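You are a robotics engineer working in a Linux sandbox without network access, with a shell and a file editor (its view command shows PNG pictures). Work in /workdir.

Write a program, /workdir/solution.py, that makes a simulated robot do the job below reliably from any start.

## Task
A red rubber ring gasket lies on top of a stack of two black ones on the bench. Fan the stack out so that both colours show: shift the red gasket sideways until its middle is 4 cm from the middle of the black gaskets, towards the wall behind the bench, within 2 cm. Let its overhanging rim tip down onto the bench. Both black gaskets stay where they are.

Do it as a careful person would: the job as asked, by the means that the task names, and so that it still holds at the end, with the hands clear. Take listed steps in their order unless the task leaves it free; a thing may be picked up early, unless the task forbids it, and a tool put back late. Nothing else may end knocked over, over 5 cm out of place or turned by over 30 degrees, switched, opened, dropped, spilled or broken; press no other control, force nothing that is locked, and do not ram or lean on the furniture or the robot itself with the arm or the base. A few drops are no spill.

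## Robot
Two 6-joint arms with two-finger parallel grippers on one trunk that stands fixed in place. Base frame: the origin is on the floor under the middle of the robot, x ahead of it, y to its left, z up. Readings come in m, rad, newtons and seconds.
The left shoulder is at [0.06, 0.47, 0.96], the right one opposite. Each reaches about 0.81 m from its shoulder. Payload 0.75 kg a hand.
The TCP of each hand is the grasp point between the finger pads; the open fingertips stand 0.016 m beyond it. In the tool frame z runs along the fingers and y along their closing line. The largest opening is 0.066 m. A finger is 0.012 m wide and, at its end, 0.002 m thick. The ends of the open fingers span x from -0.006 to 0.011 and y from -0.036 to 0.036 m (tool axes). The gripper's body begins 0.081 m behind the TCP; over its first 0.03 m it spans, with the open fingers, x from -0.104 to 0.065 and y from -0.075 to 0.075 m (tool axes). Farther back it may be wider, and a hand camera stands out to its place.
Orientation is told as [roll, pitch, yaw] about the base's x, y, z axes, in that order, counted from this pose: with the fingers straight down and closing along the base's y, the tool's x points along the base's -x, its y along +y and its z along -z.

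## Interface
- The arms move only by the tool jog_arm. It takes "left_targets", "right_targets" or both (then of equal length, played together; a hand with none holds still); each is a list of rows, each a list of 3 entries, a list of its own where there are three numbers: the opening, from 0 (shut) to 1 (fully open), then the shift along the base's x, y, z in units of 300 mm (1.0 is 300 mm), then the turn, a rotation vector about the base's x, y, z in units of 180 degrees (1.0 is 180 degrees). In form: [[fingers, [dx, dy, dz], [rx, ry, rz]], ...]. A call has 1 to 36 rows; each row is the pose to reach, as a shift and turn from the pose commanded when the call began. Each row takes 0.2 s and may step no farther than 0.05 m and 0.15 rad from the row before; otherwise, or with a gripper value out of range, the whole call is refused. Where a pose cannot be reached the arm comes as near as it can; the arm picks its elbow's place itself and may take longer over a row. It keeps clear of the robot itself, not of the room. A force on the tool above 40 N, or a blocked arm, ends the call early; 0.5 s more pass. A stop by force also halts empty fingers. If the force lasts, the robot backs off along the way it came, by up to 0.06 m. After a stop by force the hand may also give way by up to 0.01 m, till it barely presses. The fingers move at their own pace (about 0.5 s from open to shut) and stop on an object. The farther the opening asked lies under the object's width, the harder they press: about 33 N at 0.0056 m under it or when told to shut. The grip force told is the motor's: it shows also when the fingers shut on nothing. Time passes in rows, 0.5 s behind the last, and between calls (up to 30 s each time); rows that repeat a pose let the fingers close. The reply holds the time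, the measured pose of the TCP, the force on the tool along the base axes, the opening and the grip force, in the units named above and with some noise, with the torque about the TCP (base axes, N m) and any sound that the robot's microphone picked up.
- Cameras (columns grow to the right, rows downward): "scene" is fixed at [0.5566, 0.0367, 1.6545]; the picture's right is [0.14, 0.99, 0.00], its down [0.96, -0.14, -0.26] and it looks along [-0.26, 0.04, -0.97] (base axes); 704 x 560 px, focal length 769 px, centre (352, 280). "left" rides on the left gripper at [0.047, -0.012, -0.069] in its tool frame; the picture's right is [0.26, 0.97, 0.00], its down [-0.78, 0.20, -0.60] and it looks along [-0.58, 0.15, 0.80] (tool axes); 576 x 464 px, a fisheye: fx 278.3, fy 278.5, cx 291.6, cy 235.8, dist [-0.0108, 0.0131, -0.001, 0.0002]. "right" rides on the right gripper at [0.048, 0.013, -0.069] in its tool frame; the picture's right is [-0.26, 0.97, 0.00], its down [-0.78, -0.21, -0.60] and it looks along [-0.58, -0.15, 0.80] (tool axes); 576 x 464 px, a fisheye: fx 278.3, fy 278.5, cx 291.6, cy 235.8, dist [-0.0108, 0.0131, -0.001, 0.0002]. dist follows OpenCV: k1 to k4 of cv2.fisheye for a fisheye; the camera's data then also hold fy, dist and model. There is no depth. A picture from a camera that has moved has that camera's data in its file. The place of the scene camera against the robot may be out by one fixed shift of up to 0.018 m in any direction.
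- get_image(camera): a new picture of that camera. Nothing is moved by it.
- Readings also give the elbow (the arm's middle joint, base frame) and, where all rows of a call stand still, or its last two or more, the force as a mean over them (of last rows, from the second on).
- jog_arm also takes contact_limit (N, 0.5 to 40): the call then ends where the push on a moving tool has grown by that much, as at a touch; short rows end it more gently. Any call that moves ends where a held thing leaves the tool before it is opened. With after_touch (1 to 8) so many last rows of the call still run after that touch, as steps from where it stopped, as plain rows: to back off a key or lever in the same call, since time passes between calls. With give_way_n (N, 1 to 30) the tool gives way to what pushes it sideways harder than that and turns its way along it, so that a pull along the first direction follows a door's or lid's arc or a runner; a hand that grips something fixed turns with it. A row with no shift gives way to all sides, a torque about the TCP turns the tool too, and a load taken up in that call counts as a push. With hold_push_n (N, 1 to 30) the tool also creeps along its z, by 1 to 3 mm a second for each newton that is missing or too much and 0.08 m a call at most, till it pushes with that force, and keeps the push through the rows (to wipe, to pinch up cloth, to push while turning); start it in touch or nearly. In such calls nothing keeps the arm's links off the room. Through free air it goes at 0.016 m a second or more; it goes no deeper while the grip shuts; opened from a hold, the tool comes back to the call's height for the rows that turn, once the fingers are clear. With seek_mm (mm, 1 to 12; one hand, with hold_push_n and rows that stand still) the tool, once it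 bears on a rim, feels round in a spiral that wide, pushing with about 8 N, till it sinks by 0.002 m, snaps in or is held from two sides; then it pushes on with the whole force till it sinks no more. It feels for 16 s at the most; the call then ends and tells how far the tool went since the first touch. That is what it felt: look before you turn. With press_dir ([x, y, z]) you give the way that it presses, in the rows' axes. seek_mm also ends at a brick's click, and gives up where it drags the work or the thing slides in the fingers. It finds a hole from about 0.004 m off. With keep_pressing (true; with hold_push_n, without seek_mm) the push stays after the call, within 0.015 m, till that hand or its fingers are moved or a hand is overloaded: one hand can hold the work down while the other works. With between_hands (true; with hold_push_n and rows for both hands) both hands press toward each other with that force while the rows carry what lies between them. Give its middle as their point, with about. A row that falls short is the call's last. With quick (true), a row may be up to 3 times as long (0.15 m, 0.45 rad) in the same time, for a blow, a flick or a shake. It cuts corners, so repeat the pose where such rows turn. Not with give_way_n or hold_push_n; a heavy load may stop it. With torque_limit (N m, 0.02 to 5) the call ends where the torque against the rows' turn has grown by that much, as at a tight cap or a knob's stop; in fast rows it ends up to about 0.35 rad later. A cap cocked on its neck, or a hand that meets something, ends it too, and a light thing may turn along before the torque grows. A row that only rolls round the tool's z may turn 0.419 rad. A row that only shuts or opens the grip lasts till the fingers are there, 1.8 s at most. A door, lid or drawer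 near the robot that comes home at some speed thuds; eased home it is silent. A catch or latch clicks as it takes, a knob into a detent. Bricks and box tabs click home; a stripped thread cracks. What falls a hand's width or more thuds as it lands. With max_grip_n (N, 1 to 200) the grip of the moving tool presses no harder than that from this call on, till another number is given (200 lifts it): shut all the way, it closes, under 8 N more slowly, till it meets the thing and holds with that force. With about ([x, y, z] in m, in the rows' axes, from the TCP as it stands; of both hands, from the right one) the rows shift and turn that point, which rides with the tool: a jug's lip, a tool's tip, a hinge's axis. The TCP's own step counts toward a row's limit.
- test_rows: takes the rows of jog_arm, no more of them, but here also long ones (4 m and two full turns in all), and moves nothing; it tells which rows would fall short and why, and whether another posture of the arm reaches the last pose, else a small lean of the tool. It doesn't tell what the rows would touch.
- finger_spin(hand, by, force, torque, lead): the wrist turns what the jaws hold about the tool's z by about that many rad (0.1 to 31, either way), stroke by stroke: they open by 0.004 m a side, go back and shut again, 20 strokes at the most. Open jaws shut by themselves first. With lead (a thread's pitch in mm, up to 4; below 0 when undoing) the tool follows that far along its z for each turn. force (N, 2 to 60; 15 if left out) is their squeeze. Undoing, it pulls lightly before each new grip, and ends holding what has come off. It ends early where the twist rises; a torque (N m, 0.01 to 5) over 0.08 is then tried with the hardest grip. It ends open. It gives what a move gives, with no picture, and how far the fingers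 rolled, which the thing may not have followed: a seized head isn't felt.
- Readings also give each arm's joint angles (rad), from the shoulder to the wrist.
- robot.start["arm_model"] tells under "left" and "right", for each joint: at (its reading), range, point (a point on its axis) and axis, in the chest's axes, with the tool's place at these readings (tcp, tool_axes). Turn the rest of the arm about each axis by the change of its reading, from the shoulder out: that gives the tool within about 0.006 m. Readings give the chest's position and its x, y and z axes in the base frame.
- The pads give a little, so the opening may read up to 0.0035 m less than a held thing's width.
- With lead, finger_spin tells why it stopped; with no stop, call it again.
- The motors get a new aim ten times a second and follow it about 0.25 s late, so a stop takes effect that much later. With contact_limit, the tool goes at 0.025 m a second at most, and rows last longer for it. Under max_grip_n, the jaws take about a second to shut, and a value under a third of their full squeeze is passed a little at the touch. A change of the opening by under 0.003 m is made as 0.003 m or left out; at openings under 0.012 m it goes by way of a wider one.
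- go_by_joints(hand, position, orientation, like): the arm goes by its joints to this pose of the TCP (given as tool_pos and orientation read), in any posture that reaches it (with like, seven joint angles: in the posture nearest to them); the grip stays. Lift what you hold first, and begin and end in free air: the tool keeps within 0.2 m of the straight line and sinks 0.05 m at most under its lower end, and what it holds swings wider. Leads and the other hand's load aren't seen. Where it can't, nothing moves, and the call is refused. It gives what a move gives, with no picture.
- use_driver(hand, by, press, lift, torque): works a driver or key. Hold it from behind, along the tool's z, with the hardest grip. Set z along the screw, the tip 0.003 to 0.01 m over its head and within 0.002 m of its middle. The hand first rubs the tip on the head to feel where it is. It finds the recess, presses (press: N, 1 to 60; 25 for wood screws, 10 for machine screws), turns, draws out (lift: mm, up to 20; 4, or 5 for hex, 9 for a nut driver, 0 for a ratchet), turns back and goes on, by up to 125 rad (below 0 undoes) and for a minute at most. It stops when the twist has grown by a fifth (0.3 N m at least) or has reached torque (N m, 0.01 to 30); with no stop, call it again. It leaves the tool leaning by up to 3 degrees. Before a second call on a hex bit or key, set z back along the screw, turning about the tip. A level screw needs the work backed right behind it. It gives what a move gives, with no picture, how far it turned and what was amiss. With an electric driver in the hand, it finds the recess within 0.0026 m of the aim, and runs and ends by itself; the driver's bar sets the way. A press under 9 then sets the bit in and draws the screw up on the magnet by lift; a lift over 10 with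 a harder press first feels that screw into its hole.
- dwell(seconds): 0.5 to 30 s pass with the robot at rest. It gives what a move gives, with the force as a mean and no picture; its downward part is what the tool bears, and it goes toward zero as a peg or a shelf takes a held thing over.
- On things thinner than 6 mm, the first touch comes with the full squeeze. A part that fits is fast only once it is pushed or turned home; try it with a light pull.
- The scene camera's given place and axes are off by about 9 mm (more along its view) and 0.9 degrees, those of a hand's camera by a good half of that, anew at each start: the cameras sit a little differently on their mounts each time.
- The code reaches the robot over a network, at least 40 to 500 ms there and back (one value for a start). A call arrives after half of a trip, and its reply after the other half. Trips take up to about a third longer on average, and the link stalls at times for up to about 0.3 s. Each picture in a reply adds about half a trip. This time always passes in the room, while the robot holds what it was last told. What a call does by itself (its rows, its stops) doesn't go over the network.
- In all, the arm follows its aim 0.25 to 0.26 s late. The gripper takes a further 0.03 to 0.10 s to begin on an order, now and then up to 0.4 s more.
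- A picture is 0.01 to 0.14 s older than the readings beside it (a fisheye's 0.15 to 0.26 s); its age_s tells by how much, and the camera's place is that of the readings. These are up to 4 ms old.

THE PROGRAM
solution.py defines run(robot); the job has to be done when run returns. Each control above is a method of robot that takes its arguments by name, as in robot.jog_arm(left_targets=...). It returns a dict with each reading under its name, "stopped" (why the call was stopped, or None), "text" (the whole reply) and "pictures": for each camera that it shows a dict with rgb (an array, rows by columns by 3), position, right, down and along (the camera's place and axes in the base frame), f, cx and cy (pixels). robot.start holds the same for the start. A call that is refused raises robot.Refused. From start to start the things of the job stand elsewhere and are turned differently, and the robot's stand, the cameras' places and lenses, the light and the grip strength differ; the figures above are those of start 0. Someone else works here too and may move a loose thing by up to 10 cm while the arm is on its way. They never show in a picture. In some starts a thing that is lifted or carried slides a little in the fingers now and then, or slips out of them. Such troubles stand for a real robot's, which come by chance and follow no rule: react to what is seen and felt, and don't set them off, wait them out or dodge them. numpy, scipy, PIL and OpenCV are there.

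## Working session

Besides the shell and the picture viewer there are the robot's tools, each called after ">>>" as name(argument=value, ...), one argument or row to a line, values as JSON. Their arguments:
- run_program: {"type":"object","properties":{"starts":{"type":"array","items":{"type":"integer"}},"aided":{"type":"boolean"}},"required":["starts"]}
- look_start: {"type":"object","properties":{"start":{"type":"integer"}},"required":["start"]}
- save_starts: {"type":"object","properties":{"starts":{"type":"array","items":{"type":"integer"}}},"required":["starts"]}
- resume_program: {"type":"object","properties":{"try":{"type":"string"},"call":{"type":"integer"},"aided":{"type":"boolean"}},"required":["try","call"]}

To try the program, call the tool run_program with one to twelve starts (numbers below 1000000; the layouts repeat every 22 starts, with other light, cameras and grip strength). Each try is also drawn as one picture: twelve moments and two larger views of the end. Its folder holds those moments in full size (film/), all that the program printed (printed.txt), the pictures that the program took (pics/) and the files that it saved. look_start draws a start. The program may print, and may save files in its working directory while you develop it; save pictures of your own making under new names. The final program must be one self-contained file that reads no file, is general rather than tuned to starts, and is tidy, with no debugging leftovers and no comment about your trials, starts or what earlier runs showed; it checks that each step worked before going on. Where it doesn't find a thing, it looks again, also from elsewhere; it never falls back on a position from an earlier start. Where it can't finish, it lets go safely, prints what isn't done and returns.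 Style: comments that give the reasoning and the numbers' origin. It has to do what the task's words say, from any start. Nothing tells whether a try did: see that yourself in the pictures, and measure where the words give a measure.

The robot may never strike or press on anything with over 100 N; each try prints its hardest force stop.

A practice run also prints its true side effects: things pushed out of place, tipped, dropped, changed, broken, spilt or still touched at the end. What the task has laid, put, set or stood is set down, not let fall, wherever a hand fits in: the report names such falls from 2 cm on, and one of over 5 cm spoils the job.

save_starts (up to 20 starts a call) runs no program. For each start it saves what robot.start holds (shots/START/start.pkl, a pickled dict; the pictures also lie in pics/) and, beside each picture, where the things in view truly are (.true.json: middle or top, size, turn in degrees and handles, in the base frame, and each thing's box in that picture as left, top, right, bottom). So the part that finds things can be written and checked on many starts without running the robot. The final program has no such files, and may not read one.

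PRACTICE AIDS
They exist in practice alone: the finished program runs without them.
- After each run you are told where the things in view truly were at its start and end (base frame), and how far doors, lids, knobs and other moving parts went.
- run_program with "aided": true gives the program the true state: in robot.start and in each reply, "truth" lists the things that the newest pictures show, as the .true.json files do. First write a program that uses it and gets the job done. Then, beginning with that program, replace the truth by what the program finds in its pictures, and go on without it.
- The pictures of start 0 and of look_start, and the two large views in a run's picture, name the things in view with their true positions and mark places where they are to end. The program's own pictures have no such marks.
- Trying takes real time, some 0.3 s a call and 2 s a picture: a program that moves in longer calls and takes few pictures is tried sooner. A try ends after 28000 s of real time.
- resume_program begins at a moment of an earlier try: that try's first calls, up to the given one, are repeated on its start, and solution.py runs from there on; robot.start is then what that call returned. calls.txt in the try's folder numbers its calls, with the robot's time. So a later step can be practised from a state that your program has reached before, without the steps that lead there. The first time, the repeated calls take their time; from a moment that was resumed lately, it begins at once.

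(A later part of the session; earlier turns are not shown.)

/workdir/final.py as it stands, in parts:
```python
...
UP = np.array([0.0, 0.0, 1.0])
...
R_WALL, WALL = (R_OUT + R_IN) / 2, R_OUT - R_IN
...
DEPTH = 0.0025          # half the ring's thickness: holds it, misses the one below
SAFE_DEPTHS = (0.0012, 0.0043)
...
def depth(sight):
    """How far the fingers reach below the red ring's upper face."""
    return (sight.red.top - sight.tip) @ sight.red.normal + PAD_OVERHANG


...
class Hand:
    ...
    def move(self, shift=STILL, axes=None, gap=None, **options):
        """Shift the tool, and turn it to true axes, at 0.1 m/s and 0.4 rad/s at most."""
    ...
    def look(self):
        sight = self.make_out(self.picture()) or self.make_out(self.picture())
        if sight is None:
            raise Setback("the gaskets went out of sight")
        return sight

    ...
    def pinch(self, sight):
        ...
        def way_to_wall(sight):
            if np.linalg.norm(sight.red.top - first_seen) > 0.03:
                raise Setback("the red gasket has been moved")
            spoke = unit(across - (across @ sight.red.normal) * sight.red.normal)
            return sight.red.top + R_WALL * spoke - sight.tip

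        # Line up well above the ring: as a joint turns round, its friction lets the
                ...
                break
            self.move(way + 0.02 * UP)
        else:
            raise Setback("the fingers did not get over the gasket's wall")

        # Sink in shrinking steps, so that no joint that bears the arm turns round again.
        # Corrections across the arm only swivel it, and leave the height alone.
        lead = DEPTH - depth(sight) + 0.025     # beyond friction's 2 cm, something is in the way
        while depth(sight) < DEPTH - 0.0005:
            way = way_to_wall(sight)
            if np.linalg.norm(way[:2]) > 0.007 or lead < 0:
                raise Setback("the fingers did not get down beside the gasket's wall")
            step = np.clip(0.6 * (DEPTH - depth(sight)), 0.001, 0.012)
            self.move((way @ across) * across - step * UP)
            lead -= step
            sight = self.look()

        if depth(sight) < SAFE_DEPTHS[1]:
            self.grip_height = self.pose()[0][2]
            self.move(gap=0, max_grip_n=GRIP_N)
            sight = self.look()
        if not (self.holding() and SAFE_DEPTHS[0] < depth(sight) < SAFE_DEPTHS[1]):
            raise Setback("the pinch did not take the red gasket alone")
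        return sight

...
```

View /workdir/runs/007_start2/film.png

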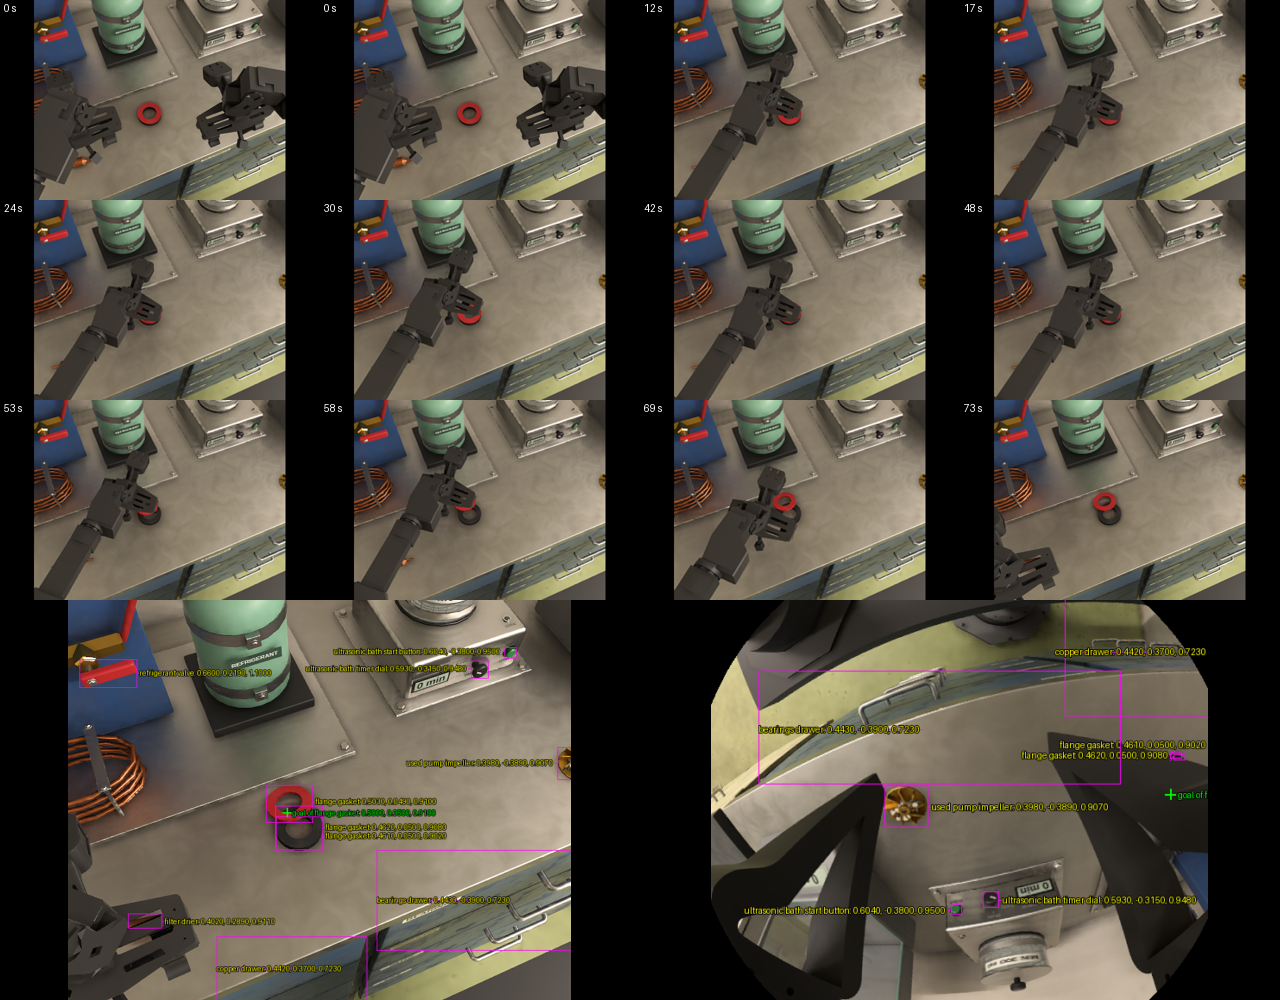

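```bash
cd /workdir && python - <<'EOF'
s=open('final.py').read()
s=s.replace('''            return sight.red.top + R_WALL * spoke - sight.tip
''','''            # Aim 2 mm short: the tool drifts outwards that far as the arm begins to sink.
            return sight.red.top + R_WALL * spoke - 0.002 * outward - sight.tip
''')
s=s.replace('''        while depth(sight) < DEPTH - 0.0005:''','''        while depth(sight) < DEPTH - 0.001:''')
s=s.replace('''        if depth(sight) < SAFE_DEPTHS[1]:
            self.grip_height''','''        # The command now leads the tool downwards, and the tool would creep after it.
        self.move(0.004 * UP)
        sight = self.look()
        if depth(sight) < SAFE_DEPTHS[1]:
            self.grip_height''')
open('final.py','w').write(s)
EOF
cat final.py foot.py > solution.py
cat > summ.sh <<'EOF'
#!/bin/bash
# show the pinch phase of each try in a run
for d in runs/$1_start*; do echo "== $d"; cut -c1-150 $d/printed.txt | awk '/pinch    cmd/{p=1} /shift    cmd/{n++} /Setback|Done|Not done/{print; n=0; p=0; next} p&&n<'${2:-3}'' | sed -e 's/black \[.*//' ; done
EOF
chmod +x summ.sh
```

```text
(no output)
```

>>> run_program(
  starts=[2,3,4,5],
)

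```text
start 2: the program ran to its end; ended at 50 s after 45 calls; force stops 0; side effects: none; picture: runs/008_start2/film.png
truly, at the start (base frame, m): flange gasket middle [0.46, 0.05, 0.913], turned 90.0 degrees; refrigeration bench top [0.398, -0.01, 0.9], turned -90.0 degrees; filter drier middle [0.402, 0.289, 0.911], turned -100.0 degrees; flange gasket middle [0.46, 0.05, 0.908], turned 90.0 degrees; flange gasket middle [0.46, 0.05, 0.902], turned 90.0 degrees; refrigerant valve middle [0.66, 0.219, 1.1], turned to -0.0 degrees (shut 0.0, open 90.0); vacuum valve middle [0.66, 0.4, 1.122], turned to -0.0 degrees (shut 0.0, open 90.0); copper drawer middle [0.442, 0.37, 0.723], slid to 0.0 (shut 0.0, open 0.368); ultrasonic bath timer dial middle [0.593, -0.315, 0.948], turned to -0.0 degrees (shut 0.0, open 120.0)
truly, at the end (base frame, m): flange gasket middle [0.501, 0.05, 0.91], turned 90.0 degrees; refrigeration bench top [0.398, -0.01, 0.9], turned -90.0 degrees; filter drier middle [0.402, 0.289, 0.911], turned -100.0 degrees; used pump impeller middle [0.398, -0.389, 0.907], turned 165.0 degrees; flange gasket middle [0.46, 0.051, 0.908], turned 90.0 degrees; ultrasonic bath timer dial middle [0.593, -0.315, 0.948], turned to -0.0 degrees (shut 0.0, open 120.0); flange gasket middle [0.46, 0.051, 0.902], turned 90.0 degrees; ultrasonic bath start button middle [0.604, -0.38, 0.95], slid to -0.0 (shut 0.0, open 0.003); refrigerant valve middle [0.66, 0.219, 1.1], turned to -0.0 degrees (shut 0.0, open 90.0); copper drawer middle [0.442, 0.37, 0.723], slid to 0.0 (shut 0.0, open 0.368); bearings drawer middle [0.443, -0.39, 0.723], slid to 0.0 (shut 0.0, open 0.368)
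truly, parts that move: refrigerant valve turns from 0 (shut) to 90 (open) degrees: -0 at the start, -0 to -0 on the way, -0 at the end; vacuum valve turns from 0 (shut) to 90 (open) degrees: -0 at the start, -0 to -0 on the way, -0 at the end; copper drawer slides from 0 (shut) to 368 (open) mm: 0 at the start, 0 to 0 on the way, 0 at the end; ultrasonic bath timer dial turns from 0 (shut) to 120 (open) degrees: -0 at the start, -0 to -0 on the way, -0 at the end; ultrasonic bath start button slides from 0 (shut) to 3 (open) mm: -0 at the start, -0 to -0 on the way, -0 at the end; bearings drawer slides from 0 (shut) to 368 (open) mm: 0 at the start, 0 to 0 on the way, 0 at the end
 [8.  0.  1.6] got [ 7.3 -1.3  5.5] F [-16.0, 12.2, -3.2] w 0.0142 12.6  
        depth 3.65 out -1.0 across -0.7 off [ 8.  -1.5] head 8.9 below 8.9 n [0.1 1. ] black [467.9  59.5 912.7] cover 0.76 0.40 
 30.1 l shift    cmd [ 8.   0.4 -3.9] got [ 7.5  0.9 -4.6] F [-15.8, 12.8, -2.7] w 0.0142 12.8  
        depth 3.74 out -0.9 across -0.7 off [15.5 -0.6] head 4.3 below 4.3 n [0.2 0.8] black [467.8  59.6 912.8] cover 0.75 0.47 
 31.9 l shift    cmd [8.  0.2 0.7] got [ 8.8 -0.2  0.7] F [-17.5, 12.4, -3.7] w 0.0142 12.4  
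        depth 3.76 out -1.0 across -0.7 off [24.4 -0.8] head 4.9 below 5.0 n [0.3 0.8] black [467.8  59.5 912.9] cover 0.76 0.56 
 33.6 l shift    cmd [8.  0.4 0.1] got [ 7.9  1.  -0.8] F [-17.9, 13.2, -2.9] w 0.0142 12.2  
        depth 3.69 out -1.0 across -0.7 off [32.2  0.1] head 3.8 below 4.1 n [0.4 0.8] black [467.9  59.4 912.9] cover 0.78 0.60 
 35.4 l shift    cmd [ 7.8 -0.1  1.2] got [ 7.7 -0.4  2. ] F [-17.6, 12.0, -2.8] w 0.0142 12.3  
        depth 3.68 out -0.9 across -0.7 off [40.1 -0.6] head 5.8 below 6.1 n [0.3 0.8] black [467.8  59.9 912.9] cover 0.79 0.64 
 37.1 l set_down cmd [-0.  -0.  -3.6] got [ 0.7 -0.6 -0.7] F [-3.3, 2.9, 4.7] w 0.0142 12.3  
        depth 3.66 out -0.9 across -0.7 off [40.7 -1. ] head 4.9 below 5.1 n [0.2 0.9] black [467.7  59.6 912.9] cover 0.78 0.65 
 38.8 l set_down cmd [-0.  -0.  -3.1] got [ 0.4 -0.2 -2.8] F [2.7, -2.3, 6.0] w 0.0142 12.4  
        depth 3.70 out -0.9 across -0.7 off [41.2 -1.3] head 2.3 below 2.4 n [0.2 0.9] black [467.6  59.9 912.8] cover 0.78 0.64 
 40.5 l set_down cmd [-0.  -0.  -1.5] got [ 0.2  0.1 -1.5] F [2.2, -3.0, 6.5] w 0.0142 12.9  
        depth 3.76 out -0.8 across -0.7 off [41.4 -1.1] head 0.8 below 1.0 n [0.1 0.9] black [468.   59.8 913. ] cover 0.76 0.62 
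 42.7 l let_go   cmd [0. 0. 0.] got [-0.3  1.  -3. ] F [-16.4, 13.4, -1.9] w 0.0302 0.0  
 44.3 l let_go   cmd [ 0.  0. 60.] got [ 1.1 -0.5 50.7] F [-11.2, 9.3, -6.6] w 0.0302 0.1  
 46.5 l survey   cmd [-112.6   42.1   19.5] got [-110.4   42.3   15.5] F [14.2, -13.3, 2.7] w 0.0659 0.2  
        tip left [5.57, -17.41, 94.18] lean 25 level [ 2.5 -2.7  0. ]
        depth -42.39 out -108.8 across -46.1 off [40.7 -1.4] head -10.7 below -0.7 n [12.7 -0.6] black [466.   58.4 912.2] cover 0.97 0.69 
Done: the red gasket lies 41 mm towards the wall and -1 mm to the left of the black ones, with its rim on the bench.
 50.4 l park     cmd [-132.9  166.   102.8] got [-132.3  161.3  112.7] F [3.2, -3.1, -5.0] w 0.0659 0.1

start 3: the program ran to its end; ended at 64 s after 62 calls; force stops 0; side effects: none; picture: runs/008_start3/film.png
truly, at the start (base frame, m): flange gasket middle [0.46, 0.05, 0.913], turned 90.0 degrees; refrigeration bench top [0.398, -0.01, 0.9], turned -90.0 degrees; filter drier middle [0.402, 0.289, 0.911], turned -100.0 degrees; flange gasket middle [0.46, 0.05, 0.908], turned 90.0 degrees; flange gasket middle [0.46, 0.05, 0.902], turned 90.0 degrees; refrigerant valve middle [0.66, 0.219, 1.1], turned to -0.0 degrees (shut 0.0, open 90.0); used pump impeller middle [0.533, -0.21, 0.907], turned 165.0 degrees; vacuum valve middle [0.66, 0.4, 1.122], turned to -0.0 degrees (shut 0.0, open 90.0); copper drawer middle [0.442, 0.37, 0.723], slid to 0.0 (shut 0.0, open 0.368)
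truly, at the end (base frame, m): flange gasket middle [0.5, 0.05, 0.91], turned 82.0 degrees; refrigeration bench top [0.398, -0.01, 0.9], turned -90.0 degrees; filter drier middle [0.402, 0.289, 0.911], turned -100.0 degrees; used pump impeller middle [0.533, -0.21, 0.907], turned 165.0 degrees; ultrasonic bath timer dial middle [0.593, -0.315, 0.948], turned to -0.0 degrees (shut 0.0, open 120.0); flange gasket middle [0.46, 0.05, 0.908], turned 90.0 degrees; flange gasket middle [0.46, 0.05, 0.902], turned 90.0 degrees; ultrasonic bath start button middle [0.604, -0.38, 0.95], slid to -0.0 (shut 0.0, open 0.003); refrigerant valve middle [0.66, 0.219, 1.1], turned to -0.0 degrees (shut 0.0, open 90.0); copper drawer middle [0.442, 0.37, 0.723], slid to 0.0 (shut 0.0, open 0.368); bearings drawer middle [0.442, -0.39, 0.723], slid to 0.0 (shut 0.0, open 0.368)
truly, parts that move: refrigerant valve turns from 0 (shut) to 90 (open) degrees: -0 at the start, -0 to -0 on the way, -0 at the end; vacuum valve turns from 0 (shut) to 90 (open) degrees: -0 at the start, -0 to -0 on the way, -0 at the end; copper drawer slides from 0 (shut) to 368 (open) mm: 0 at the start, 0 to 0 on the way, 0 at the end; bearings drawer slides from 0 (shut) to 368 (open) mm: 0 at the start, 0 to 0 on the way, 0 at the end; ultrasonic bath timer dial turns from 0 (shut) to 120 (open) degrees: -0 at the start, -0 to -0 on the way, -0 at the end; ultrasonic bath start button slides from 0 (shut) to 3 (open) mm: -0 at the start, -0 to -0 on the way, -0 at the end
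over 0.79 0.49 
 42.1 l shift    cmd [8.  0.  0.1] got [ 7.1 -0.1 -0.3] F [-17.1, 14.2, -3.3] w 0.014 12.4  
        depth 3.54 out -1.5 across -0.5 off [19.9 -0.5] head 4.1 below 4.1 n [-0.1 -0.1] black [456.5  53.  914. ] cover 0.79 0.49 
 43.8 l shift    cmd [8.  0.2 0.9] got [9.1 0.3 0.2] F [-17.8, 14.7, -3.9] w 0.014 12.6  
        depth 3.50 out -1.6 across -0.5 off [29.  -0.1] head 4.8 below 4.8 n [-0.1 -0.1] black [456.4  53.1 913.7] cover 0.79 0.57 
 45.4 l shift    cmd [8.  0.1 0.2] got [ 7.7 -0.9  0.7] F [-17.7, 15.1, -3.4] w 0.014 12.6  
        depth 3.51 out -1.6 across -0.5 off [36.9 -0.8] head 5.4 below 5.4 n [-0.1 -0. ] black [456.5  52.9 913.4] cover 0.79 0.58 
 47.1 l shift    cmd [ 3.1  0.8 -0.4] got [ 3.   0.8 -1.8] F [-18.3, 14.8, -3.2] w 0.014 13.0  
        depth 3.53 out -1.5 across -0.5 off [39.6 -0.1] head 3.9 below 3.9 n [-0.1 -0.1] black [456.6  53.  913.6] cover 0.79 0.61 
 48.7 l set_down cmd [-0.  -0.  -2.4] got [0.2 0.  0. ] F [-8.6, 5.6, 1.3] w 0.014 12.8  
        depth 3.52 out -1.5 across -0.5 off [39.9 -0.2] head 3.8 below 3.8 n [-0.1 -0.1] black [456.6  53.  913.8] cover 0.79 0.61 
 50.4 l set_down cmd [-0.  -0.  -2.3] got [ 0.8 -0.3  0. ] F [3.8, -4.4, 6.6] w 0.014 11.8  
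        depth 3.45 out -1.5 across -0.5 off [40.8 -0.7] head 3.6 below 3.6 n [-0.3  0.1] black [456.5  52.9 913.5] cover 0.79 0.64 
 52.1 l set_down cmd [-0.  -0.  -2.1] got [ 0.5 -0.3 -1.9] F [4.3, -2.7, 5.6] w 0.014 12.6  
        depth 3.55 out -1.4 across -0.5 off [41.4 -0.8] head 2.0 below 2.0 n [-0.4  0. ] black [456.7  52.8 912.8] cover 0.79 0.64 
 53.8 l set_down cmd [-0.  -0.  -1.5] got [ 0.   0.2 -1.6] F [-3.5, 3.8, 3.9] w 0.014 12.5  
        depth 3.51 out -1.5 across -0.5 off [41.2 -0.5] head 0.2 below 0.2 n [-0.3  0. ] black [456.8  53.1 913.6] cover 0.79 0.62 
 56.1 l let_go   cmd [0. 0. 0.] got [ 0.3  0.4 -0.1] F [1.5, 0.2, 0.4] w 0.03 0.1  
 57.6 l let_go   cmd [ 0.  0. 60.] got [-1.6  0.6 36.1] F [-6.5, 4.5, -8.0] w 0.03 0.0  
 59.8 l survey   cmd [-116.6   40.7   34.8] got [-111.    38.1   42.8] F [15.0, -14.6, 3.4] w 0.066 0.0  
        tip left None lean 26 level [1. 0. 0.]
        depth -55.37 out -107.4 across -53.6 off [41.  -1.1] head -10.5 below -0.6 n [12.8 -0.7] black [455.   52.5 913.5] cover 0.99 0.74 
Done: the red gasket lies 41 mm towards the wall and -1 mm to the left of the black ones, with its rim on the bench.
 63.8 l park     cmd [-126.5  174.3   89. ] got [-125.2  172.4  102. ] F [7.0, -7.6, 2.9] w 0.066 0.0

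start 4: the program ran to its end; ended at 57 s after 47 calls; force stops 0; side effects: none; picture: runs/008_start4/film.png
truly, at the start (base frame, m): flange gasket middle [0.51, 0.1, 0.913], turned 90.0 degrees; refrigeration bench top [0.448, 0.04, 0.9], turned -90.0 degrees; used pump impeller middle [0.448, -0.06, 0.907], turned 165.0 degrees; filter drier middle [0.452, 0.339, 0.911], turned -100.0 degrees; flange gasket middle [0.51, 0.1, 0.908], turned 90.0 degrees; flange gasket middle [0.51, 0.1, 0.902], turned 90.0 degrees; refrigerant valve middle [0.71, 0.269, 1.1], turned to -0.0 degrees (shut 0.0, open 90.0); ultrasonic bath timer dial middle [0.643, -0.265, 0.948], turned to -0.0 degrees (shut 0.0, open 120.0)
truly, at the end (base frame, m): flange gasket middle [0.55, 0.1, 0.91], turned 87.0 degrees; refrigeration bench top [0.448, 0.04, 0.9], turned -90.0 degrees; filter drier middle [0.452, 0.339, 0.911], turned -100.0 degrees; used pump impeller middle [0.448, -0.06, 0.907], turned 165.0 degrees; flange gasket middle [0.51, 0.1, 0.908], turned 90.0 degrees; flange gasket middle [0.51, 0.1, 0.902], turned 90.0 degrees; ultrasonic bath timer dial middle [0.643, -0.265, 0.948], turned to -0.0 degrees (shut 0.0, open 120.0); ultrasonic bath start button middle [0.654, -0.33, 0.95], slid to -0.0 (shut 0.0, open 0.003); refrigerant valve middle [0.71, 0.269, 1.1], turned to -0.0 degrees (shut 0.0, open 90.0); bearings drawer middle [0.492, -0.34, 0.723], slid to 0.0 (shut 0.0, open 0.368)
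truly, parts that move: refrigerant valve turns from 0 (shut) to 90 (open) degrees: -0 at the start, -0 to -0 on the way, -0 at the end; ultrasonic bath timer dial turns from 0 (shut) to 120 (open) degrees: -0 at the start, -0 to -0 on the way, -0 at the end; ultrasonic bath start button slides from 0 (shut) to 3 (open) mm: -0 at the start, -0 to -0 on the way, -0 at the end; bearings drawer slides from 0 (shut) to 368 (open) mm: 0 at the start, 0 to 0 on the way, 0 at the end; copper drawer slides from 0 (shut) to 368 (open) mm: 0 at the start, 0 to 0 on the way, 0 at the end; vacuum valve turns from 0 (shut) to 90 (open) degrees: -0 at the start, -0 to -0 on the way, -0 at the end; lab balance tare button slides from 0 (shut) to 2 (open) mm: -0 at the start, -0 to -0 on the way, -0 at the end
   0.1 -2.7] got [ 7.9  0.3 -2.9] F [-17.8, 12.5, -3.3] w 0.0143 12.8  
        depth 4.15 out -3.5 across -0.6 off [14.3 -0.3] head 4.8 below 4.8 n [-0.3 -0.1] black [505.9  99.7 916.8] cover 0.82 0.38 
 34.8 l shift    cmd [8.  0.1 0.2] got [ 8.  -0.4  0.6] F [-18.7, 11.9, -3.0] w 0.0143 12.8  
        depth 4.16 out -3.4 across -0.7 off [22.3 -0.4] head 5.5 below 5.5 n [-0.1 -0.1] black [506.   99.7 916.9] cover 0.81 0.54 
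 36.8 l shift    cmd [ 8.   0.2 -0.5] got [8.7 0.  0.1] F [-20.1, 13.5, -3.3] w 0.0143 12.5  
        depth 4.10 out -3.5 across -0.7 off [30.9 -0.5] head 5.6 below 5.6 n [-0.1 -0. ] black [505.9  99.5 916.9] cover 0.82 0.58 
 38.8 l shift    cmd [ 8.   0.4 -0.6] got [ 8.4  0.5 -2. ] F [-20.1, 13.6, -3.7] w 0.0143 12.6  
        depth 4.10 out -3.5 across -0.7 off [39.3  0.5] head 3.9 below 3.9 n [-0.1 -0.1] black [506.2  99.4 916.7] cover 0.82 0.64 
 40.7 l set_down cmd [-0.  -0.  -2.3] got [ 0.3  0.  -0.5] F [-8.9, 5.6, 2.9] w 0.0143 12.6  
        depth 4.05 out -3.5 across -0.7 off [39.5  0.4] head 3.4 below 3.4 n [ 0.  -0.1] black [506.2  99.5 916.7] cover 0.81 0.65 
 42.6 l set_down cmd [-0. -0. -2.] got [ 0.6 -0.7  0.2] F [-1.4, 0.0, 3.4] w 0.0143 12.3  
        depth 4.10 out -3.4 across -0.7 off [40.  -0.6] head 3.3 below 3.3 n [-0.2  0.2] black [506.   99.5 916.8] cover 0.82 0.62 
 44.6 l set_down cmd [-0. -0. -2.] got [ 0.3  0.5 -1.4] F [3.1, -2.8, 6.1] w 0.0143 12.5  
        depth 4.08 out -3.4 across -0.7 off [40.7 -0. ] head 2.0 below 2.0 n [-0.2  0.3] black [506.   99.3 916.6] cover 0.82 0.64 
 46.5 l set_down cmd [-0.  -0.  -1.5] got [ 0.   0.2 -1.6] F [4.3, -2.8, 6.8] w 0.0143 12.6  
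        depth 4.15 out -3.4 across -0.7 off [40.6  0.2] head 0.4 below 0.4 n [-0.3  0.2] black [506.2  99.3 916.6] cover 0.81 0.64 
 49.1 l let_go   cmd [0. 0. 0.] got [ 0.   0.1 -0.3] F [-1.1, 0.3, -0.1] w 0.0302 0.1  
 50.8 l let_go   cmd [ 0.  0. 60.] got [-0.5  0.3 41. ] F [-9.3, 6.8, -7.9] w 0.0302 0.1  
 53.1 l survey   cmd [-118.1   34.7   37. ] got [-114.1   34.5   41.4] F [15.7, -11.7, 3.7] w 0.0659 0.2  
        tip left [4.68, -12.5, 85.43] lean 28 level [-1.1  1.2  0. ]
        depth -55.45 out -113.9 across -48.9 off [40.4 -0.4] head -10.3 below -0.8 n [12.6 -0.4] black [506.7 101.7 917.6] cover 0.96 0.72 
Done: the red gasket lies 40 mm towards the wall and -0 mm to the left of the black ones, with its rim on the bench.
 57.3 l park     cmd [-169.4  129.5   88.1] got [-167.6  125.2   99.3] F [7.2, -8.1, 2.5] w 0.0659 0.0

start 5: the program ran to its end; ended at 60 s after 47 calls; force stops 0; side effects: none; picture: runs/008_start5/film.png
truly, at the start (base frame, m): flange gasket middle [0.51, 0.1, 0.913], turned 90.0 degrees; refrigeration bench top [0.448, 0.04, 0.9], turned -90.0 degrees; used pump impeller middle [0.486, -0.16, 0.907], turned 165.0 degrees; filter drier middle [0.452, 0.339, 0.911], turned -100.0 degrees; flange gasket middle [0.51, 0.1, 0.908], turned 90.0 degrees; flange gasket middle [0.51, 0.1, 0.902], turned 90.0 degrees; refrigerant valve middle [0.71, 0.269, 1.1], turned to -0.0 degrees (shut 0.0, open 90.0); ultrasonic bath timer dial middle [0.643, -0.265, 0.948], turned to -0.0 degrees (shut 0.0, open 120.0)
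truly, at the end (base frame, m): flange gasket middle [0.551, 0.098, 0.91], turned 90.0 degrees; refrigeration bench top [0.448, 0.04, 0.9], turned -90.0 degrees; filter drier middle [0.452, 0.339, 0.911], turned -100.0 degrees; used pump impeller middle [0.486, -0.16, 0.907], turned 165.0 degrees; flange gasket middle [0.51, 0.1, 0.908], turned 90.0 degrees; flange gasket middle [0.51, 0.1, 0.902], turned 90.0 degrees; ultrasonic bath timer dial middle [0.643, -0.265, 0.948], turned to -0.0 degrees (shut 0.0, open 120.0); ultrasonic bath start button middle [0.654, -0.33, 0.95], slid to -0.0 (shut 0.0, open 0.003); lab balance tare button middle [0.499, -0.62, 0.961], slid to -0.0 (shut 0.0, open 0.002); bearings drawer middle [0.492, -0.34, 0.723], slid to 0.0 (shut 0.0, open 0.368)
truly, parts that move: refrigerant valve turns from 0 (shut) to 90 (open) degrees: -0 at the start, -0 to -0 on the way, -0 at the end; ultrasonic bath timer dial turns from 0 (shut) to 120 (open) degrees: -0 at the start, -0 to -0 on the way, -0 at the end; ultrasonic bath start button slides from 0 (shut) to 3 (open) mm: -0 at the start, -0 to -0 on the way, -0 at the end; bearings drawer slides from 0 (shut) to 368 (open) mm: 0 at the start, 0 to 0 on the way, 0 at the end; copper drawer slides from 0 (shut) to 368 (open) mm: 0 at the start, 0 to 0 on the way, 0 at the end; vacuum valve turns from 0 (shut) to 90 (open) degrees: -0 at the start, -0 to -0 on the way, -0 at the end; lab balance tare button slides from 0 (shut) to 2 (open) mm: -0 at the start, -0 to -0 on the way, -0 at the end
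] got [ 8.4  0.2 -3.8] F [-20.3, 11.5, -3.4] w 0.0141 12.7  
        depth 3.78 out -0.8 across -0.7 off [15.7  0.9] head 4.9 below 4.9 n [-0.6  0. ] black [500.3 109.2 912.3] cover 0.68 0.40 
 36.9 l shift    cmd [ 8.  -0.3  0.1] got [ 7.8 -0.5 -0.3] F [-20.2, 13.2, -3.9] w 0.0141 13.0  
        depth 3.73 out -0.8 across -0.8 off [23.6  0.5] head 4.4 below 4.5 n [-0.5  0. ] black [500.4 108.9 912.6] cover 0.69 0.50 
 39.0 l shift    cmd [ 8.  -0.3  0.6] got [8.4 0.  0.7] F [-21.7, 12.0, -3.5] w 0.0141 12.9  
        depth 3.76 out -0.8 across -0.8 off [32.4  0.6] head 5.1 below 5.2 n [-0.5  0.1] black [500.1 108.7 912.5] cover 0.69 0.38 
 41.1 l shift    cmd [ 7.6 -0.6 -0.1] got [ 7.5 -1.  -0.7] F [-21.7, 13.9, -4.0] w 0.0141 12.6  
        depth 3.71 out -0.8 across -0.8 off [39.5  0. ] head 4.2 below 4.2 n [-0.5  0.1] black [500.3 108.6 912.6] cover 0.69 0.39 
 43.3 l set_down cmd [-0.  -0.  -2.5] got [ 0.3 -0.1  0.1] F [-11.4, 8.0, -0.1] w 0.0141 12.7  
        depth 3.74 out -0.8 across -0.8 off [39.8  0.1] head 4.3 below 4.3 n [-0.5  0.1] black [500.3 108.6 912.6] cover 0.69 0.38 
 45.4 l set_down cmd [-0.  -0.  -2.6] got [ 0.5  0.  -1. ] F [-4.3, 1.9, 3.2] w 0.0141 12.5  
        depth 3.73 out -0.8 across -0.8 off [40.3 -0.3] head 3.3 below 3.3 n [-0.7  0.1] black [500.2 108.3 912.6] cover 0.69 0.40 
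 47.5 l set_down cmd [-0. -0. -2.] got [ 0.9 -0.3 -2.1] F [-1.5, 1.1, 4.7] w 0.0141 12.4  
        depth 3.71 out -0.7 across -0.8 off [41.1 -0.7] head 1.3 below 1.3 n [-0.8  0.2] black [500.2 108.5 912.4] cover 0.69 0.38 
 49.4 l set_down cmd [-0.  -0.  -1.5] got [ 0.2 -0.1 -1.6] F [6.8, -4.6, 6.0] w 0.0141 12.4  
        depth 3.71 out -0.7 across -0.8 off [41.4 -0.8] head -0.2 below -0.2 n [-0.4  0.5] black [500.  108.4 912.6] cover 0.69 0.39 
 51.6 l let_go   cmd [0. 0. 0.] got [-0.3 -0.4 -0.4] F [-6.5, 2.1, 1.4] w 0.0303 0.0  
 53.3 l let_go   cmd [ 0.  0. 60.] got [-0.1  0.2 55.2] F [-22.0, 15.1, -7.6] w 0.0303 0.1  
 55.8 l survey   cmd [-133.2   41.4   12.2] got [-130.7   41.4    4.4] F [15.6, -9.8, 1.9] w 0.066 0.1  
        tip left [-1.46, -24.83, 80.68] lean 24 level [ 3.5 -3.2  0. ]
        depth -32.56 out -127.2 across -54.0 off [41.8 -1.2] head -10.4 below -0.8 n [12.2 -0.2] black [499.6 112.  912.6] cover 0.96 0.75 
Done: the red gasket lies 42 mm towards the wall and -1 mm to the left of the black ones, with its rim on the bench.
 59.9 l park     cmd [-160.   118.4  108.2] got [-158.5  115.8  116.9] F [4.0, -3.8, -3.9] w 0.066 0.1
```

```bash
cd /workdir && ./summ.sh 008 3
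```

```text
== runs/008_start2
 10.4 l pinch    cmd [ 53.5 -30.1 -35.7] got [ 51.1 -30.1 -40.6] F [-14.8, 12.4, -3.8] w 0.0301 0.0  
        depth -28.20 out -6.5 across -1.6 off [ 0.1 -0.1] head -0.3 below -0.3 n [0.3 0.3] 
 12.1 l pinch    cmd [ 4.3 -2.1 -8.8] got [ 4.3 -1.4 -9.4] F [-14.3, 10.2, -0.9] w 0.0301 0.2  
        depth -18.99 out -2.3 across -0.1 off [ 0.1 -0. ] head -0.3 below -0.3 n [0.2 0.4] 
 13.7 l pinch    cmd [  0.   0. -12.] got [ 1.8 -1.5 -6.3] F [0.8, -1.4, 6.2] w 0.0301 0.1  
        depth -12.90 out 0.1 across -0.1 off [ 0. -0.] head -0.2 below -0.2 n [0.3 0.4] 
 15.7 l pinch    cmd [ 0.   0.  -9.2] got [ -0.1   0.4 -11.1] F [2.5, -3.1, 6.0] w 0.0301 0.1  
        depth -1.96 out -0.2 across 0.1 off [-0.  -0.1] head -0.3 below -0.3 n [0.1 0.4] 
 17.3 l pinch    cmd [-0.1 -0.1 -2.7] got [ 0.5 -0.2 -1.4] F [1.8, -3.0, 6.2] w 0.0301 0.0  
        depth -0.19 out 0.1 across 0.2 off [-0.  -0.1] head -0.3 below -0.3 n [0.1 0.4] 
 19.0 l pinch    cmd [-0.1 -0.1 -1.6] got [-0.3  0.4 -2.4] F [2.1, -2.4, 6.7] w 0.0301 0.0  
        depth 2.35 out -0.4 across 0.2 off [-0.  -0.1] head -0.3 below -0.3 n [0.2 0.4] 
 20.7 l pinch    cmd [0. 0. 4.] got [-0.6  0.7 -0.9] F [-11.2, 10.0, -1.5] w 0.0301 0.1  
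        depth 3.23 out -1.2 across 0.2 off [ 0.  -0.1] head -0.3 below -0.3 n [0.1 0.4] 
 23.2 l pinch    cmd [0. 0. 0.] got [ 0.2  0.1 -0.3] F [-2.3, 1.2, 1.8] w 0.0142 12.3  
        depth 3.62 out -1.1 across -0.7 off [0.3 0.2] head -0.3 below -0.3 n [0.3 1. ] 
 24.9 l shift    cmd [ 0.4 -0.4  3. ] got [-0.3  0.1  0.2] F [-11.6, 10.8, -2.8] w 0.0142 13.1  
        depth 3.63 out -1.1 across -0.7 off [0.  0.5] head 0.1 below 0.1 n [0.4 0.8] 
 26.6 l shift    cmd [ 0.4 -0.4  3. ] got [ 0.6 -0.7  3.5] F [-12.8, 11.7, -2.7] w 0.0142 12.6  
        depth 3.63 out -1.0 across -0.7 off [ 0.6 -0.1] head 3.4 below 3.4 n [0.5 0.8] 
Done: the red gasket lies 41 mm towards the wall and -1 mm to the left of the black ones, with its rim on the bench.
== runs/008_start3
 19.6 l pinch    cmd [ 73.3 -26.6 -42.9] got [ 69.3 -23.8 -29.6] F [-15.9, 14.8, -5.1] w 0.03 0.1  
        depth -47.15 out -7.3 across -2.9 off [ 0.  -0.2] head 0.1 below 0.1 n [ 0.3 -0.4] 
 21.3 l pinch    cmd [  5.8  -1.9 -27.8] got [  7.5  -3.5 -24.4] F [-1.0, 0.9, 4.3] w 0.03 0.1  
        depth -24.28 out 0.9 across 0.9 off [ 0.  -0.2] head 0.1 below 0.1 n [ 0.1 -0.2] 
 22.9 l pinch    cmd [-2.6  1.5 -4.9] got [-1.9  1.7 -9. ] F [6.2, -7.2, 4.6] w 0.03 0.1  
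        depth -14.39 out -2.1 across 0.9 off [-0.  -0.1] head 0.1 below 0.1 n [ 0.  -0.1] 
 24.6 l pinch    cmd [ -0.7  -0.6 -10.1] got [-0.4  0.9 -6.6] F [3.7, -3.8, 6.4] w 0.03 0.1  
        depth -7.26 out -2.8 across 1.0 off [-0. -0.] head 0.2 below 0.2 n [ 0.  -0.1] 
 26.2 l pinch    cmd [-0.7 -0.7 -5.9] got [ 0.3 -0.1 -3.3] F [2.0, -2.1, 6.8] w 0.03 0.1  
        depth -3.95 out -2.8 across 1.2 off [-0. -0.] head 0.1 below 0.1 n [ 0.  -0.1] 
 27.9 l pinch    cmd [-0.8 -0.8 -3.9] got [-0.7  0.3 -4.8] F [-0.9, 2.4, 4.6] w 0.03 0.1  
        depth 0.33 out -3.2 across 1.2 off [-0. -0.] head 0.1 below 0.1 n [ 0.1 -0.1] 
 29.6 l pinch    cmd [-0.8 -0.8 -1.3] got [-1.2 -1.6 -1.9] F [2.0, -1.4, 6.2] w 0.03 0.1  
        depth 2.48 out -3.2 across -0.8 off [-0. -0.] head 0.1 below 0.1 n [ 0.  -0.1] 
 31.2 l pinch    cmd [0. 0. 4.] got [-0.9  1.  -0.6] F [-11.0, 9.7, -1.9] w 0.03 0.1  
        depth 3.48 out -4.5 across -1.0 off [-0.1 -0. ] head 0.1 below 0.1 n [ 0.1 -0.1] 
 33.7 l pinch    cmd [0. 0. 0.] got [ 0.1 -0.5  0.1] F [-4.7, 3.6, -0.4] w 0.014 12.7  
        depth 3.51 out -1.6 across -0.5 off [-2.1  1.3] head 0.0 below 0.0 n [-0.1 -0.2] 
 35.4 l shift    cmd [ 0.3 -0.4  3. ] got [-0.8  0.5 -0.1] F [-11.7, 11.3, -3.6] w 0.014 12.6  
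        depth 3.50 out -1.6 across -0.5 off [-2.6  1.7] head 0.2 below 0.2 n [ 0.1 -0.3] 
 37.1 l shift    cmd [ 0.3 -0.4  3. ] got [ 0.7 -0.7  3. ] F [-12.8, 11.1, -3.8] w 0.014 12.6  
        depth 3.51 out -1.6 across -0.5 off [-2.1  1. ] head 3.2 below 3.2 n [ 0.1 -0.3] 
Done: the red gasket lies 41 mm towards the wall and -1 mm to the left of the black ones, with its rim on the bench.
== runs/008_start4
 10.4 l pinch    cmd [ 94.6 -16.2 -23.2] got [ 92.1 -15.8 -31.1] F [-17.6, 12.8, -4.7] w 0.03 0.1  
        depth -27.01 out -5.0 across 0.6 off [-0.1 -0. ] head 0.1 below 0.1 n [ 0.1 -0. ] 
 12.4 l pinch    cmd [ -0.4  -0.4 -12. ] got [ 1.7 -1.4 -6.2] F [3.4, -2.7, 7.0] w 0.03 0.1  
        depth -20.93 out -2.7 across 1.0 off [-0.1  0. ] head 0.1 below 0.1 n [ 0.1 -0. ] 
 14.3 l pinch    cmd [ -0.7  -0.8 -12. ] got [ -0.3   0.3 -11.6] F [3.6, -1.6, 6.4] w 0.03 0.0  
        depth -9.09 out -3.1 across 1.2 off [-0.1  0.1] head 0.1 below 0.1 n [0.1 0. ] 
 16.3 l pinch    cmd [-0.8 -1.  -7. ] got [-1.2 -0.5 -7.6] F [3.9, -2.1, 6.4] w 0.03 0.0  
        depth -1.67 out -3.6 across 0.1 off [-0.1  0. ] head 0.1 below 0.1 n [0.1 0.1] 
 18.2 l pinch    cmd [-0.1 -0.1 -2.5] got [ 0.2 -0.3 -2.9] F [3.8, -2.2, 5.4] w 0.03 0.0  
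        depth 1.19 out -3.4 across 0.0 off [-0.1 -0. ] head 0.0 below 0.0 n [0.1 0.1] 
 20.1 l pinch    cmd [-0. -0. -1.] got [ 0.  -0.1 -1.6] F [0.7, -0.1, 5.9] w 0.03 0.0  
        depth 2.97 out -3.3 across -0.0 off [-0.1 -0. ] head 0.1 below 0.1 n [0.1 0.1] 
 22.0 l pinch    cmd [0. 0. 4.] got [-0.8  0.2 -0.8] F [-7.4, 5.7, -1.9] w 0.03 0.1  
        depth 3.76 out -4.0 across -0.5 off [-0.2  0. ] head 0.1 below 0.1 n [0.1 0. ] 
 24.8 l pinch    cmd [0. 0. 0.] got [-0.2  0.4 -0.3] F [-7.6, 6.6, 0.5] w 0.0143 12.9  
        depth 4.12 out -3.5 across -0.7 off [-0.5  1. ] head 0.1 below 0.1 n [ 0.1 -0. ] 
 26.8 l shift    cmd [ 0.4 -0.3  3. ] got [-0.5  0.1  0.1] F [-12.7, 10.1, -3.3] w 0.0143 12.1  
        depth 4.12 out -3.5 across -0.7 off [-1.   1.2] head 0.2 below 0.2 n [ 0.2 -0.1] 
 28.9 l shift    cmd [ 0.4 -0.3  3. ] got [ 0.7 -0.4  4. ] F [-14.7, 11.6, -4.4] w 0.0143 12.6  
        depth 4.08 out -3.5 across -0.8 off [-0.2  0.5] head 4.1 below 4.1 n [ 0.2 -0.1] 
Done: the red gasket lies 40 mm towards the wall and -0 mm to the left of the black ones, with its rim on the bench.
== runs/008_start5
 11.0 l pinch    cmd [ 79.7  -6.6 -18.8] got [ 78.5  -5.7 -24.7] F [-18.6, 10.5, -5.1] w 0.03 0.1  
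        depth -27.40 out -8.6 across 1.7 off [ 0.1 -0.4] head -0.8 below -0.8 n [-0.4  0.5] 
 13.1 l pinch    cmd [ 3.9 -5.4 -7.9] got [ 3.7 -2.4 -9.4] F [-15.2, 11.3, -1.8] w 0.03 0.0  
        depth -18.15 out -4.3 across 2.0 off [ 0.1 -0.2] head -0.6 below -0.6 n [-0.4  0.4] 
 15.1 l pinch    cmd [ -1.3  -1.6 -12. ] got [ 1.5 -4.5 -5.4] F [3.7, -1.5, 6.7] w 0.03 0.0  
        depth -12.63 out 0.2 across -0.5 off [ 0.1 -0.2] head -0.5 below -0.5 n [-0.4  0.4] 
 17.3 l pinch    cmd [ 0.3  0.4 -9.1] got [  0.    0.3 -10.5] F [1.5, -0.2, 4.4] w 0.03 0.0  
        depth -2.31 out 0.3 across -0.6 off [ 0.  -0.1] head -0.5 below -0.5 n [-0.4  0.4] 
 19.3 l pinch    cmd [ 0.4  0.5 -2.9] got [-0.3  0.4 -2.5] F [3.1, -2.4, 6.3] w 0.03 0.1  
        depth 0.43 out -0.1 across -0.6 off [-0.  -0.2] head -0.5 below -0.5 n [-0.5  0.4] 
 21.3 l pinch    cmd [ 0.4  0.5 -1.2] got [ 0.2  0.1 -1.9] F [1.8, -2.3, 5.5] w 0.03 0.1  
        depth 2.26 out -0.2 across -0.5 off [-0.  -0.1] head -0.4 below -0.4 n [-0.4  0.3] 
 23.5 l pinch    cmd [0. 0. 4.] got [-0.2  0.3 -0.6] F [-2.5, 2.4, 1.7] w 0.03 0.1  
        depth 3.06 out -0.7 across -0.3 off [-0.  -0.1] head -0.5 below -0.5 n [-0.4  0.4] 
 26.3 l pinch    cmd [0. 0. 0.] got [ 0.   0.5 -0.4] F [-5.8, 4.1, -0.2] w 0.0141 12.6  
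        depth 3.63 out -0.9 across -0.8 off [0.4 0.7] head -0.5 below -0.5 n [-0.6  0.4] 
 28.4 l shift    cmd [ 0.4 -0.3  3. ] got [-0.7  0.3  0.5] F [-15.3, 10.1, -4.0] w 0.0141 12.3  
        depth 3.61 out -1.0 across -0.8 off [-0.  1.] head 0.5 below 0.5 n [-0.4  0.3] 
 30.6 l shift    cmd [ 0.4 -0.3  3. ] got [ 0.4 -0.1  2.6] F [-16.1, 11.2, -4.8] w 0.0141 12.1  
        depth 3.62 out -0.9 across -0.8 off [0.4 1. ] head 3.1 below 3.1 n [-0.3  0.2] 
Done: the red gasket lies 42 mm towards the wall and -1 mm to the left of the black ones, with its rim on the bench.
```

```bash
cd /workdir && head -22 runs/008_start3/printed.txt | cut -c1-170; ls runs/008_start3/pics | head -20; python -c "
import cv2,glob,numpy as np
a=sorted(glob.glob('runs/008_start3/pics/*_left.png'));b=sorted(glob.glob('runs/008_start5/pics/*_left.png'))
ims=[cv2.imread(f) for f in a[:5]+[a[-1],b[1],b[-3],b[-1]]]
cv2.imwrite('m0.png',np.vstack([np.hstack(ims[i*3:i*3+3]) for i in range(3)]))
"
```

```text
        tip left None lean 1 level [0. 0. 0.]
        tip right [2.37, -12.74, 85.76] lean 1 level [0. 0. 0.]
  4.5 r park     cmd [  -3.9 -221.7   45.5] got [  -0.7 -219.4   47.6] F [11.4, 11.6, 7.1] w 0.066 0.0  
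  7.9 l survey   cmd [  58.2 -135.5  -45.2] got [  57.4 -134.1  -41. ] F [1.1, -0.4, 6.5] w 0.066 0.0  
        tip left [2.26, -16.72, 88.96] lean 29 level [0. 0. 0.]
  9.4 l survey   cmd [ 24.8 -20.7 -10.1] got [ 23.  -19.9 -15.7] F [-12.3, 14.7, -5.4] w 0.066 0.0  
        tip left None lean 26 level [0. 0. 0.]
 11.1 l survey   cmd [ 8.8 -7.9 50.5] got [10.  -8.6 49.8] F [-14.7, 15.3, -8.7] w 0.066 0.1  
        tip left None lean 26 level [0. 0. 0.]
 13.0 l survey   cmd [  0.4  56.8 -29.4] got [  1.8  53.4 -42.3] F [16.2, -14.6, 2.8] w 0.066 0.0  
        tip left None lean 24 level [0. 0. 0.]
 14.9 l survey   cmd [-60.  -50.7  13.7] got [-58.2 -48.9  12.1] F [10.5, -11.0, -0.3] w 0.066 0.1  
        tip left None lean 26 level [0. 0. 0.]
 16.9 l survey   cmd [24.2 22.6 -7.9] got [22.5 20.6 -6.4] F [13.1, -16.3, 4.0] w 0.066 0.0  
        tip left [2.28, -16.68, 88.96] lean 29 level [0. 0. 0.]
        depth -77.28 out -72.6 across -34.3 off [ 1.  -0.9] head -1.9 below -1.9 n [-0.  1.] black [455.1  50.9 916. ] cover 1.00 0.40 
        depth -77.28 out -71.7 across -34.9 off [ 0.4 -0.4] head -0.4 below -0.4 n [-0.  0.] black [455.6  52.6 913.4] cover 1.00 0.39 
 19.6 l pinch    cmd [ 73.3 -26.6 -42.9] got [ 69.3 -23.8 -29.6] F [-15.9, 14.8, -5.1] w 0.03 0.1  
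        depth -47.15 out -7.3 across -2.9 off [ 0.  -0.2] head 0.1 below 0.1 n [ 0.3 -0.4] black [458.   53.4 913.6] cover 1.00 0.39 
 21.3 l pinch    cmd [  5.8  -1.9 -27.8] got [  7.5  -3.5 -24.4] F [-1.0, 0.9, 4.3] w 0.03 0.1  
        depth -24.28 out 0.9 across 0.9 off [ 0.  -0.2] head 0.1 below 0.1 n [ 0.1 -0.2] black [456.6  52.7 912.2] cover 1.00 0.43 
 22.9 l pinch    cmd [-2.6  1.5 -4.9] got [-1.9  1.7 -9. ] F [6.2, -7.2, 4.6] w 0.03 0.1  
000_left.json
000_left.png
000_right.json
000_right.png
000_scene.json
000_scene.png
001_scene.json
001_scene.png
005_left.json
005_left.png
007_left.json
007_left.png
009_left.json
009_left.png
012_left.json
012_left.png
014_left.json
014_left.png
015_scene.json
015_scene.png
```

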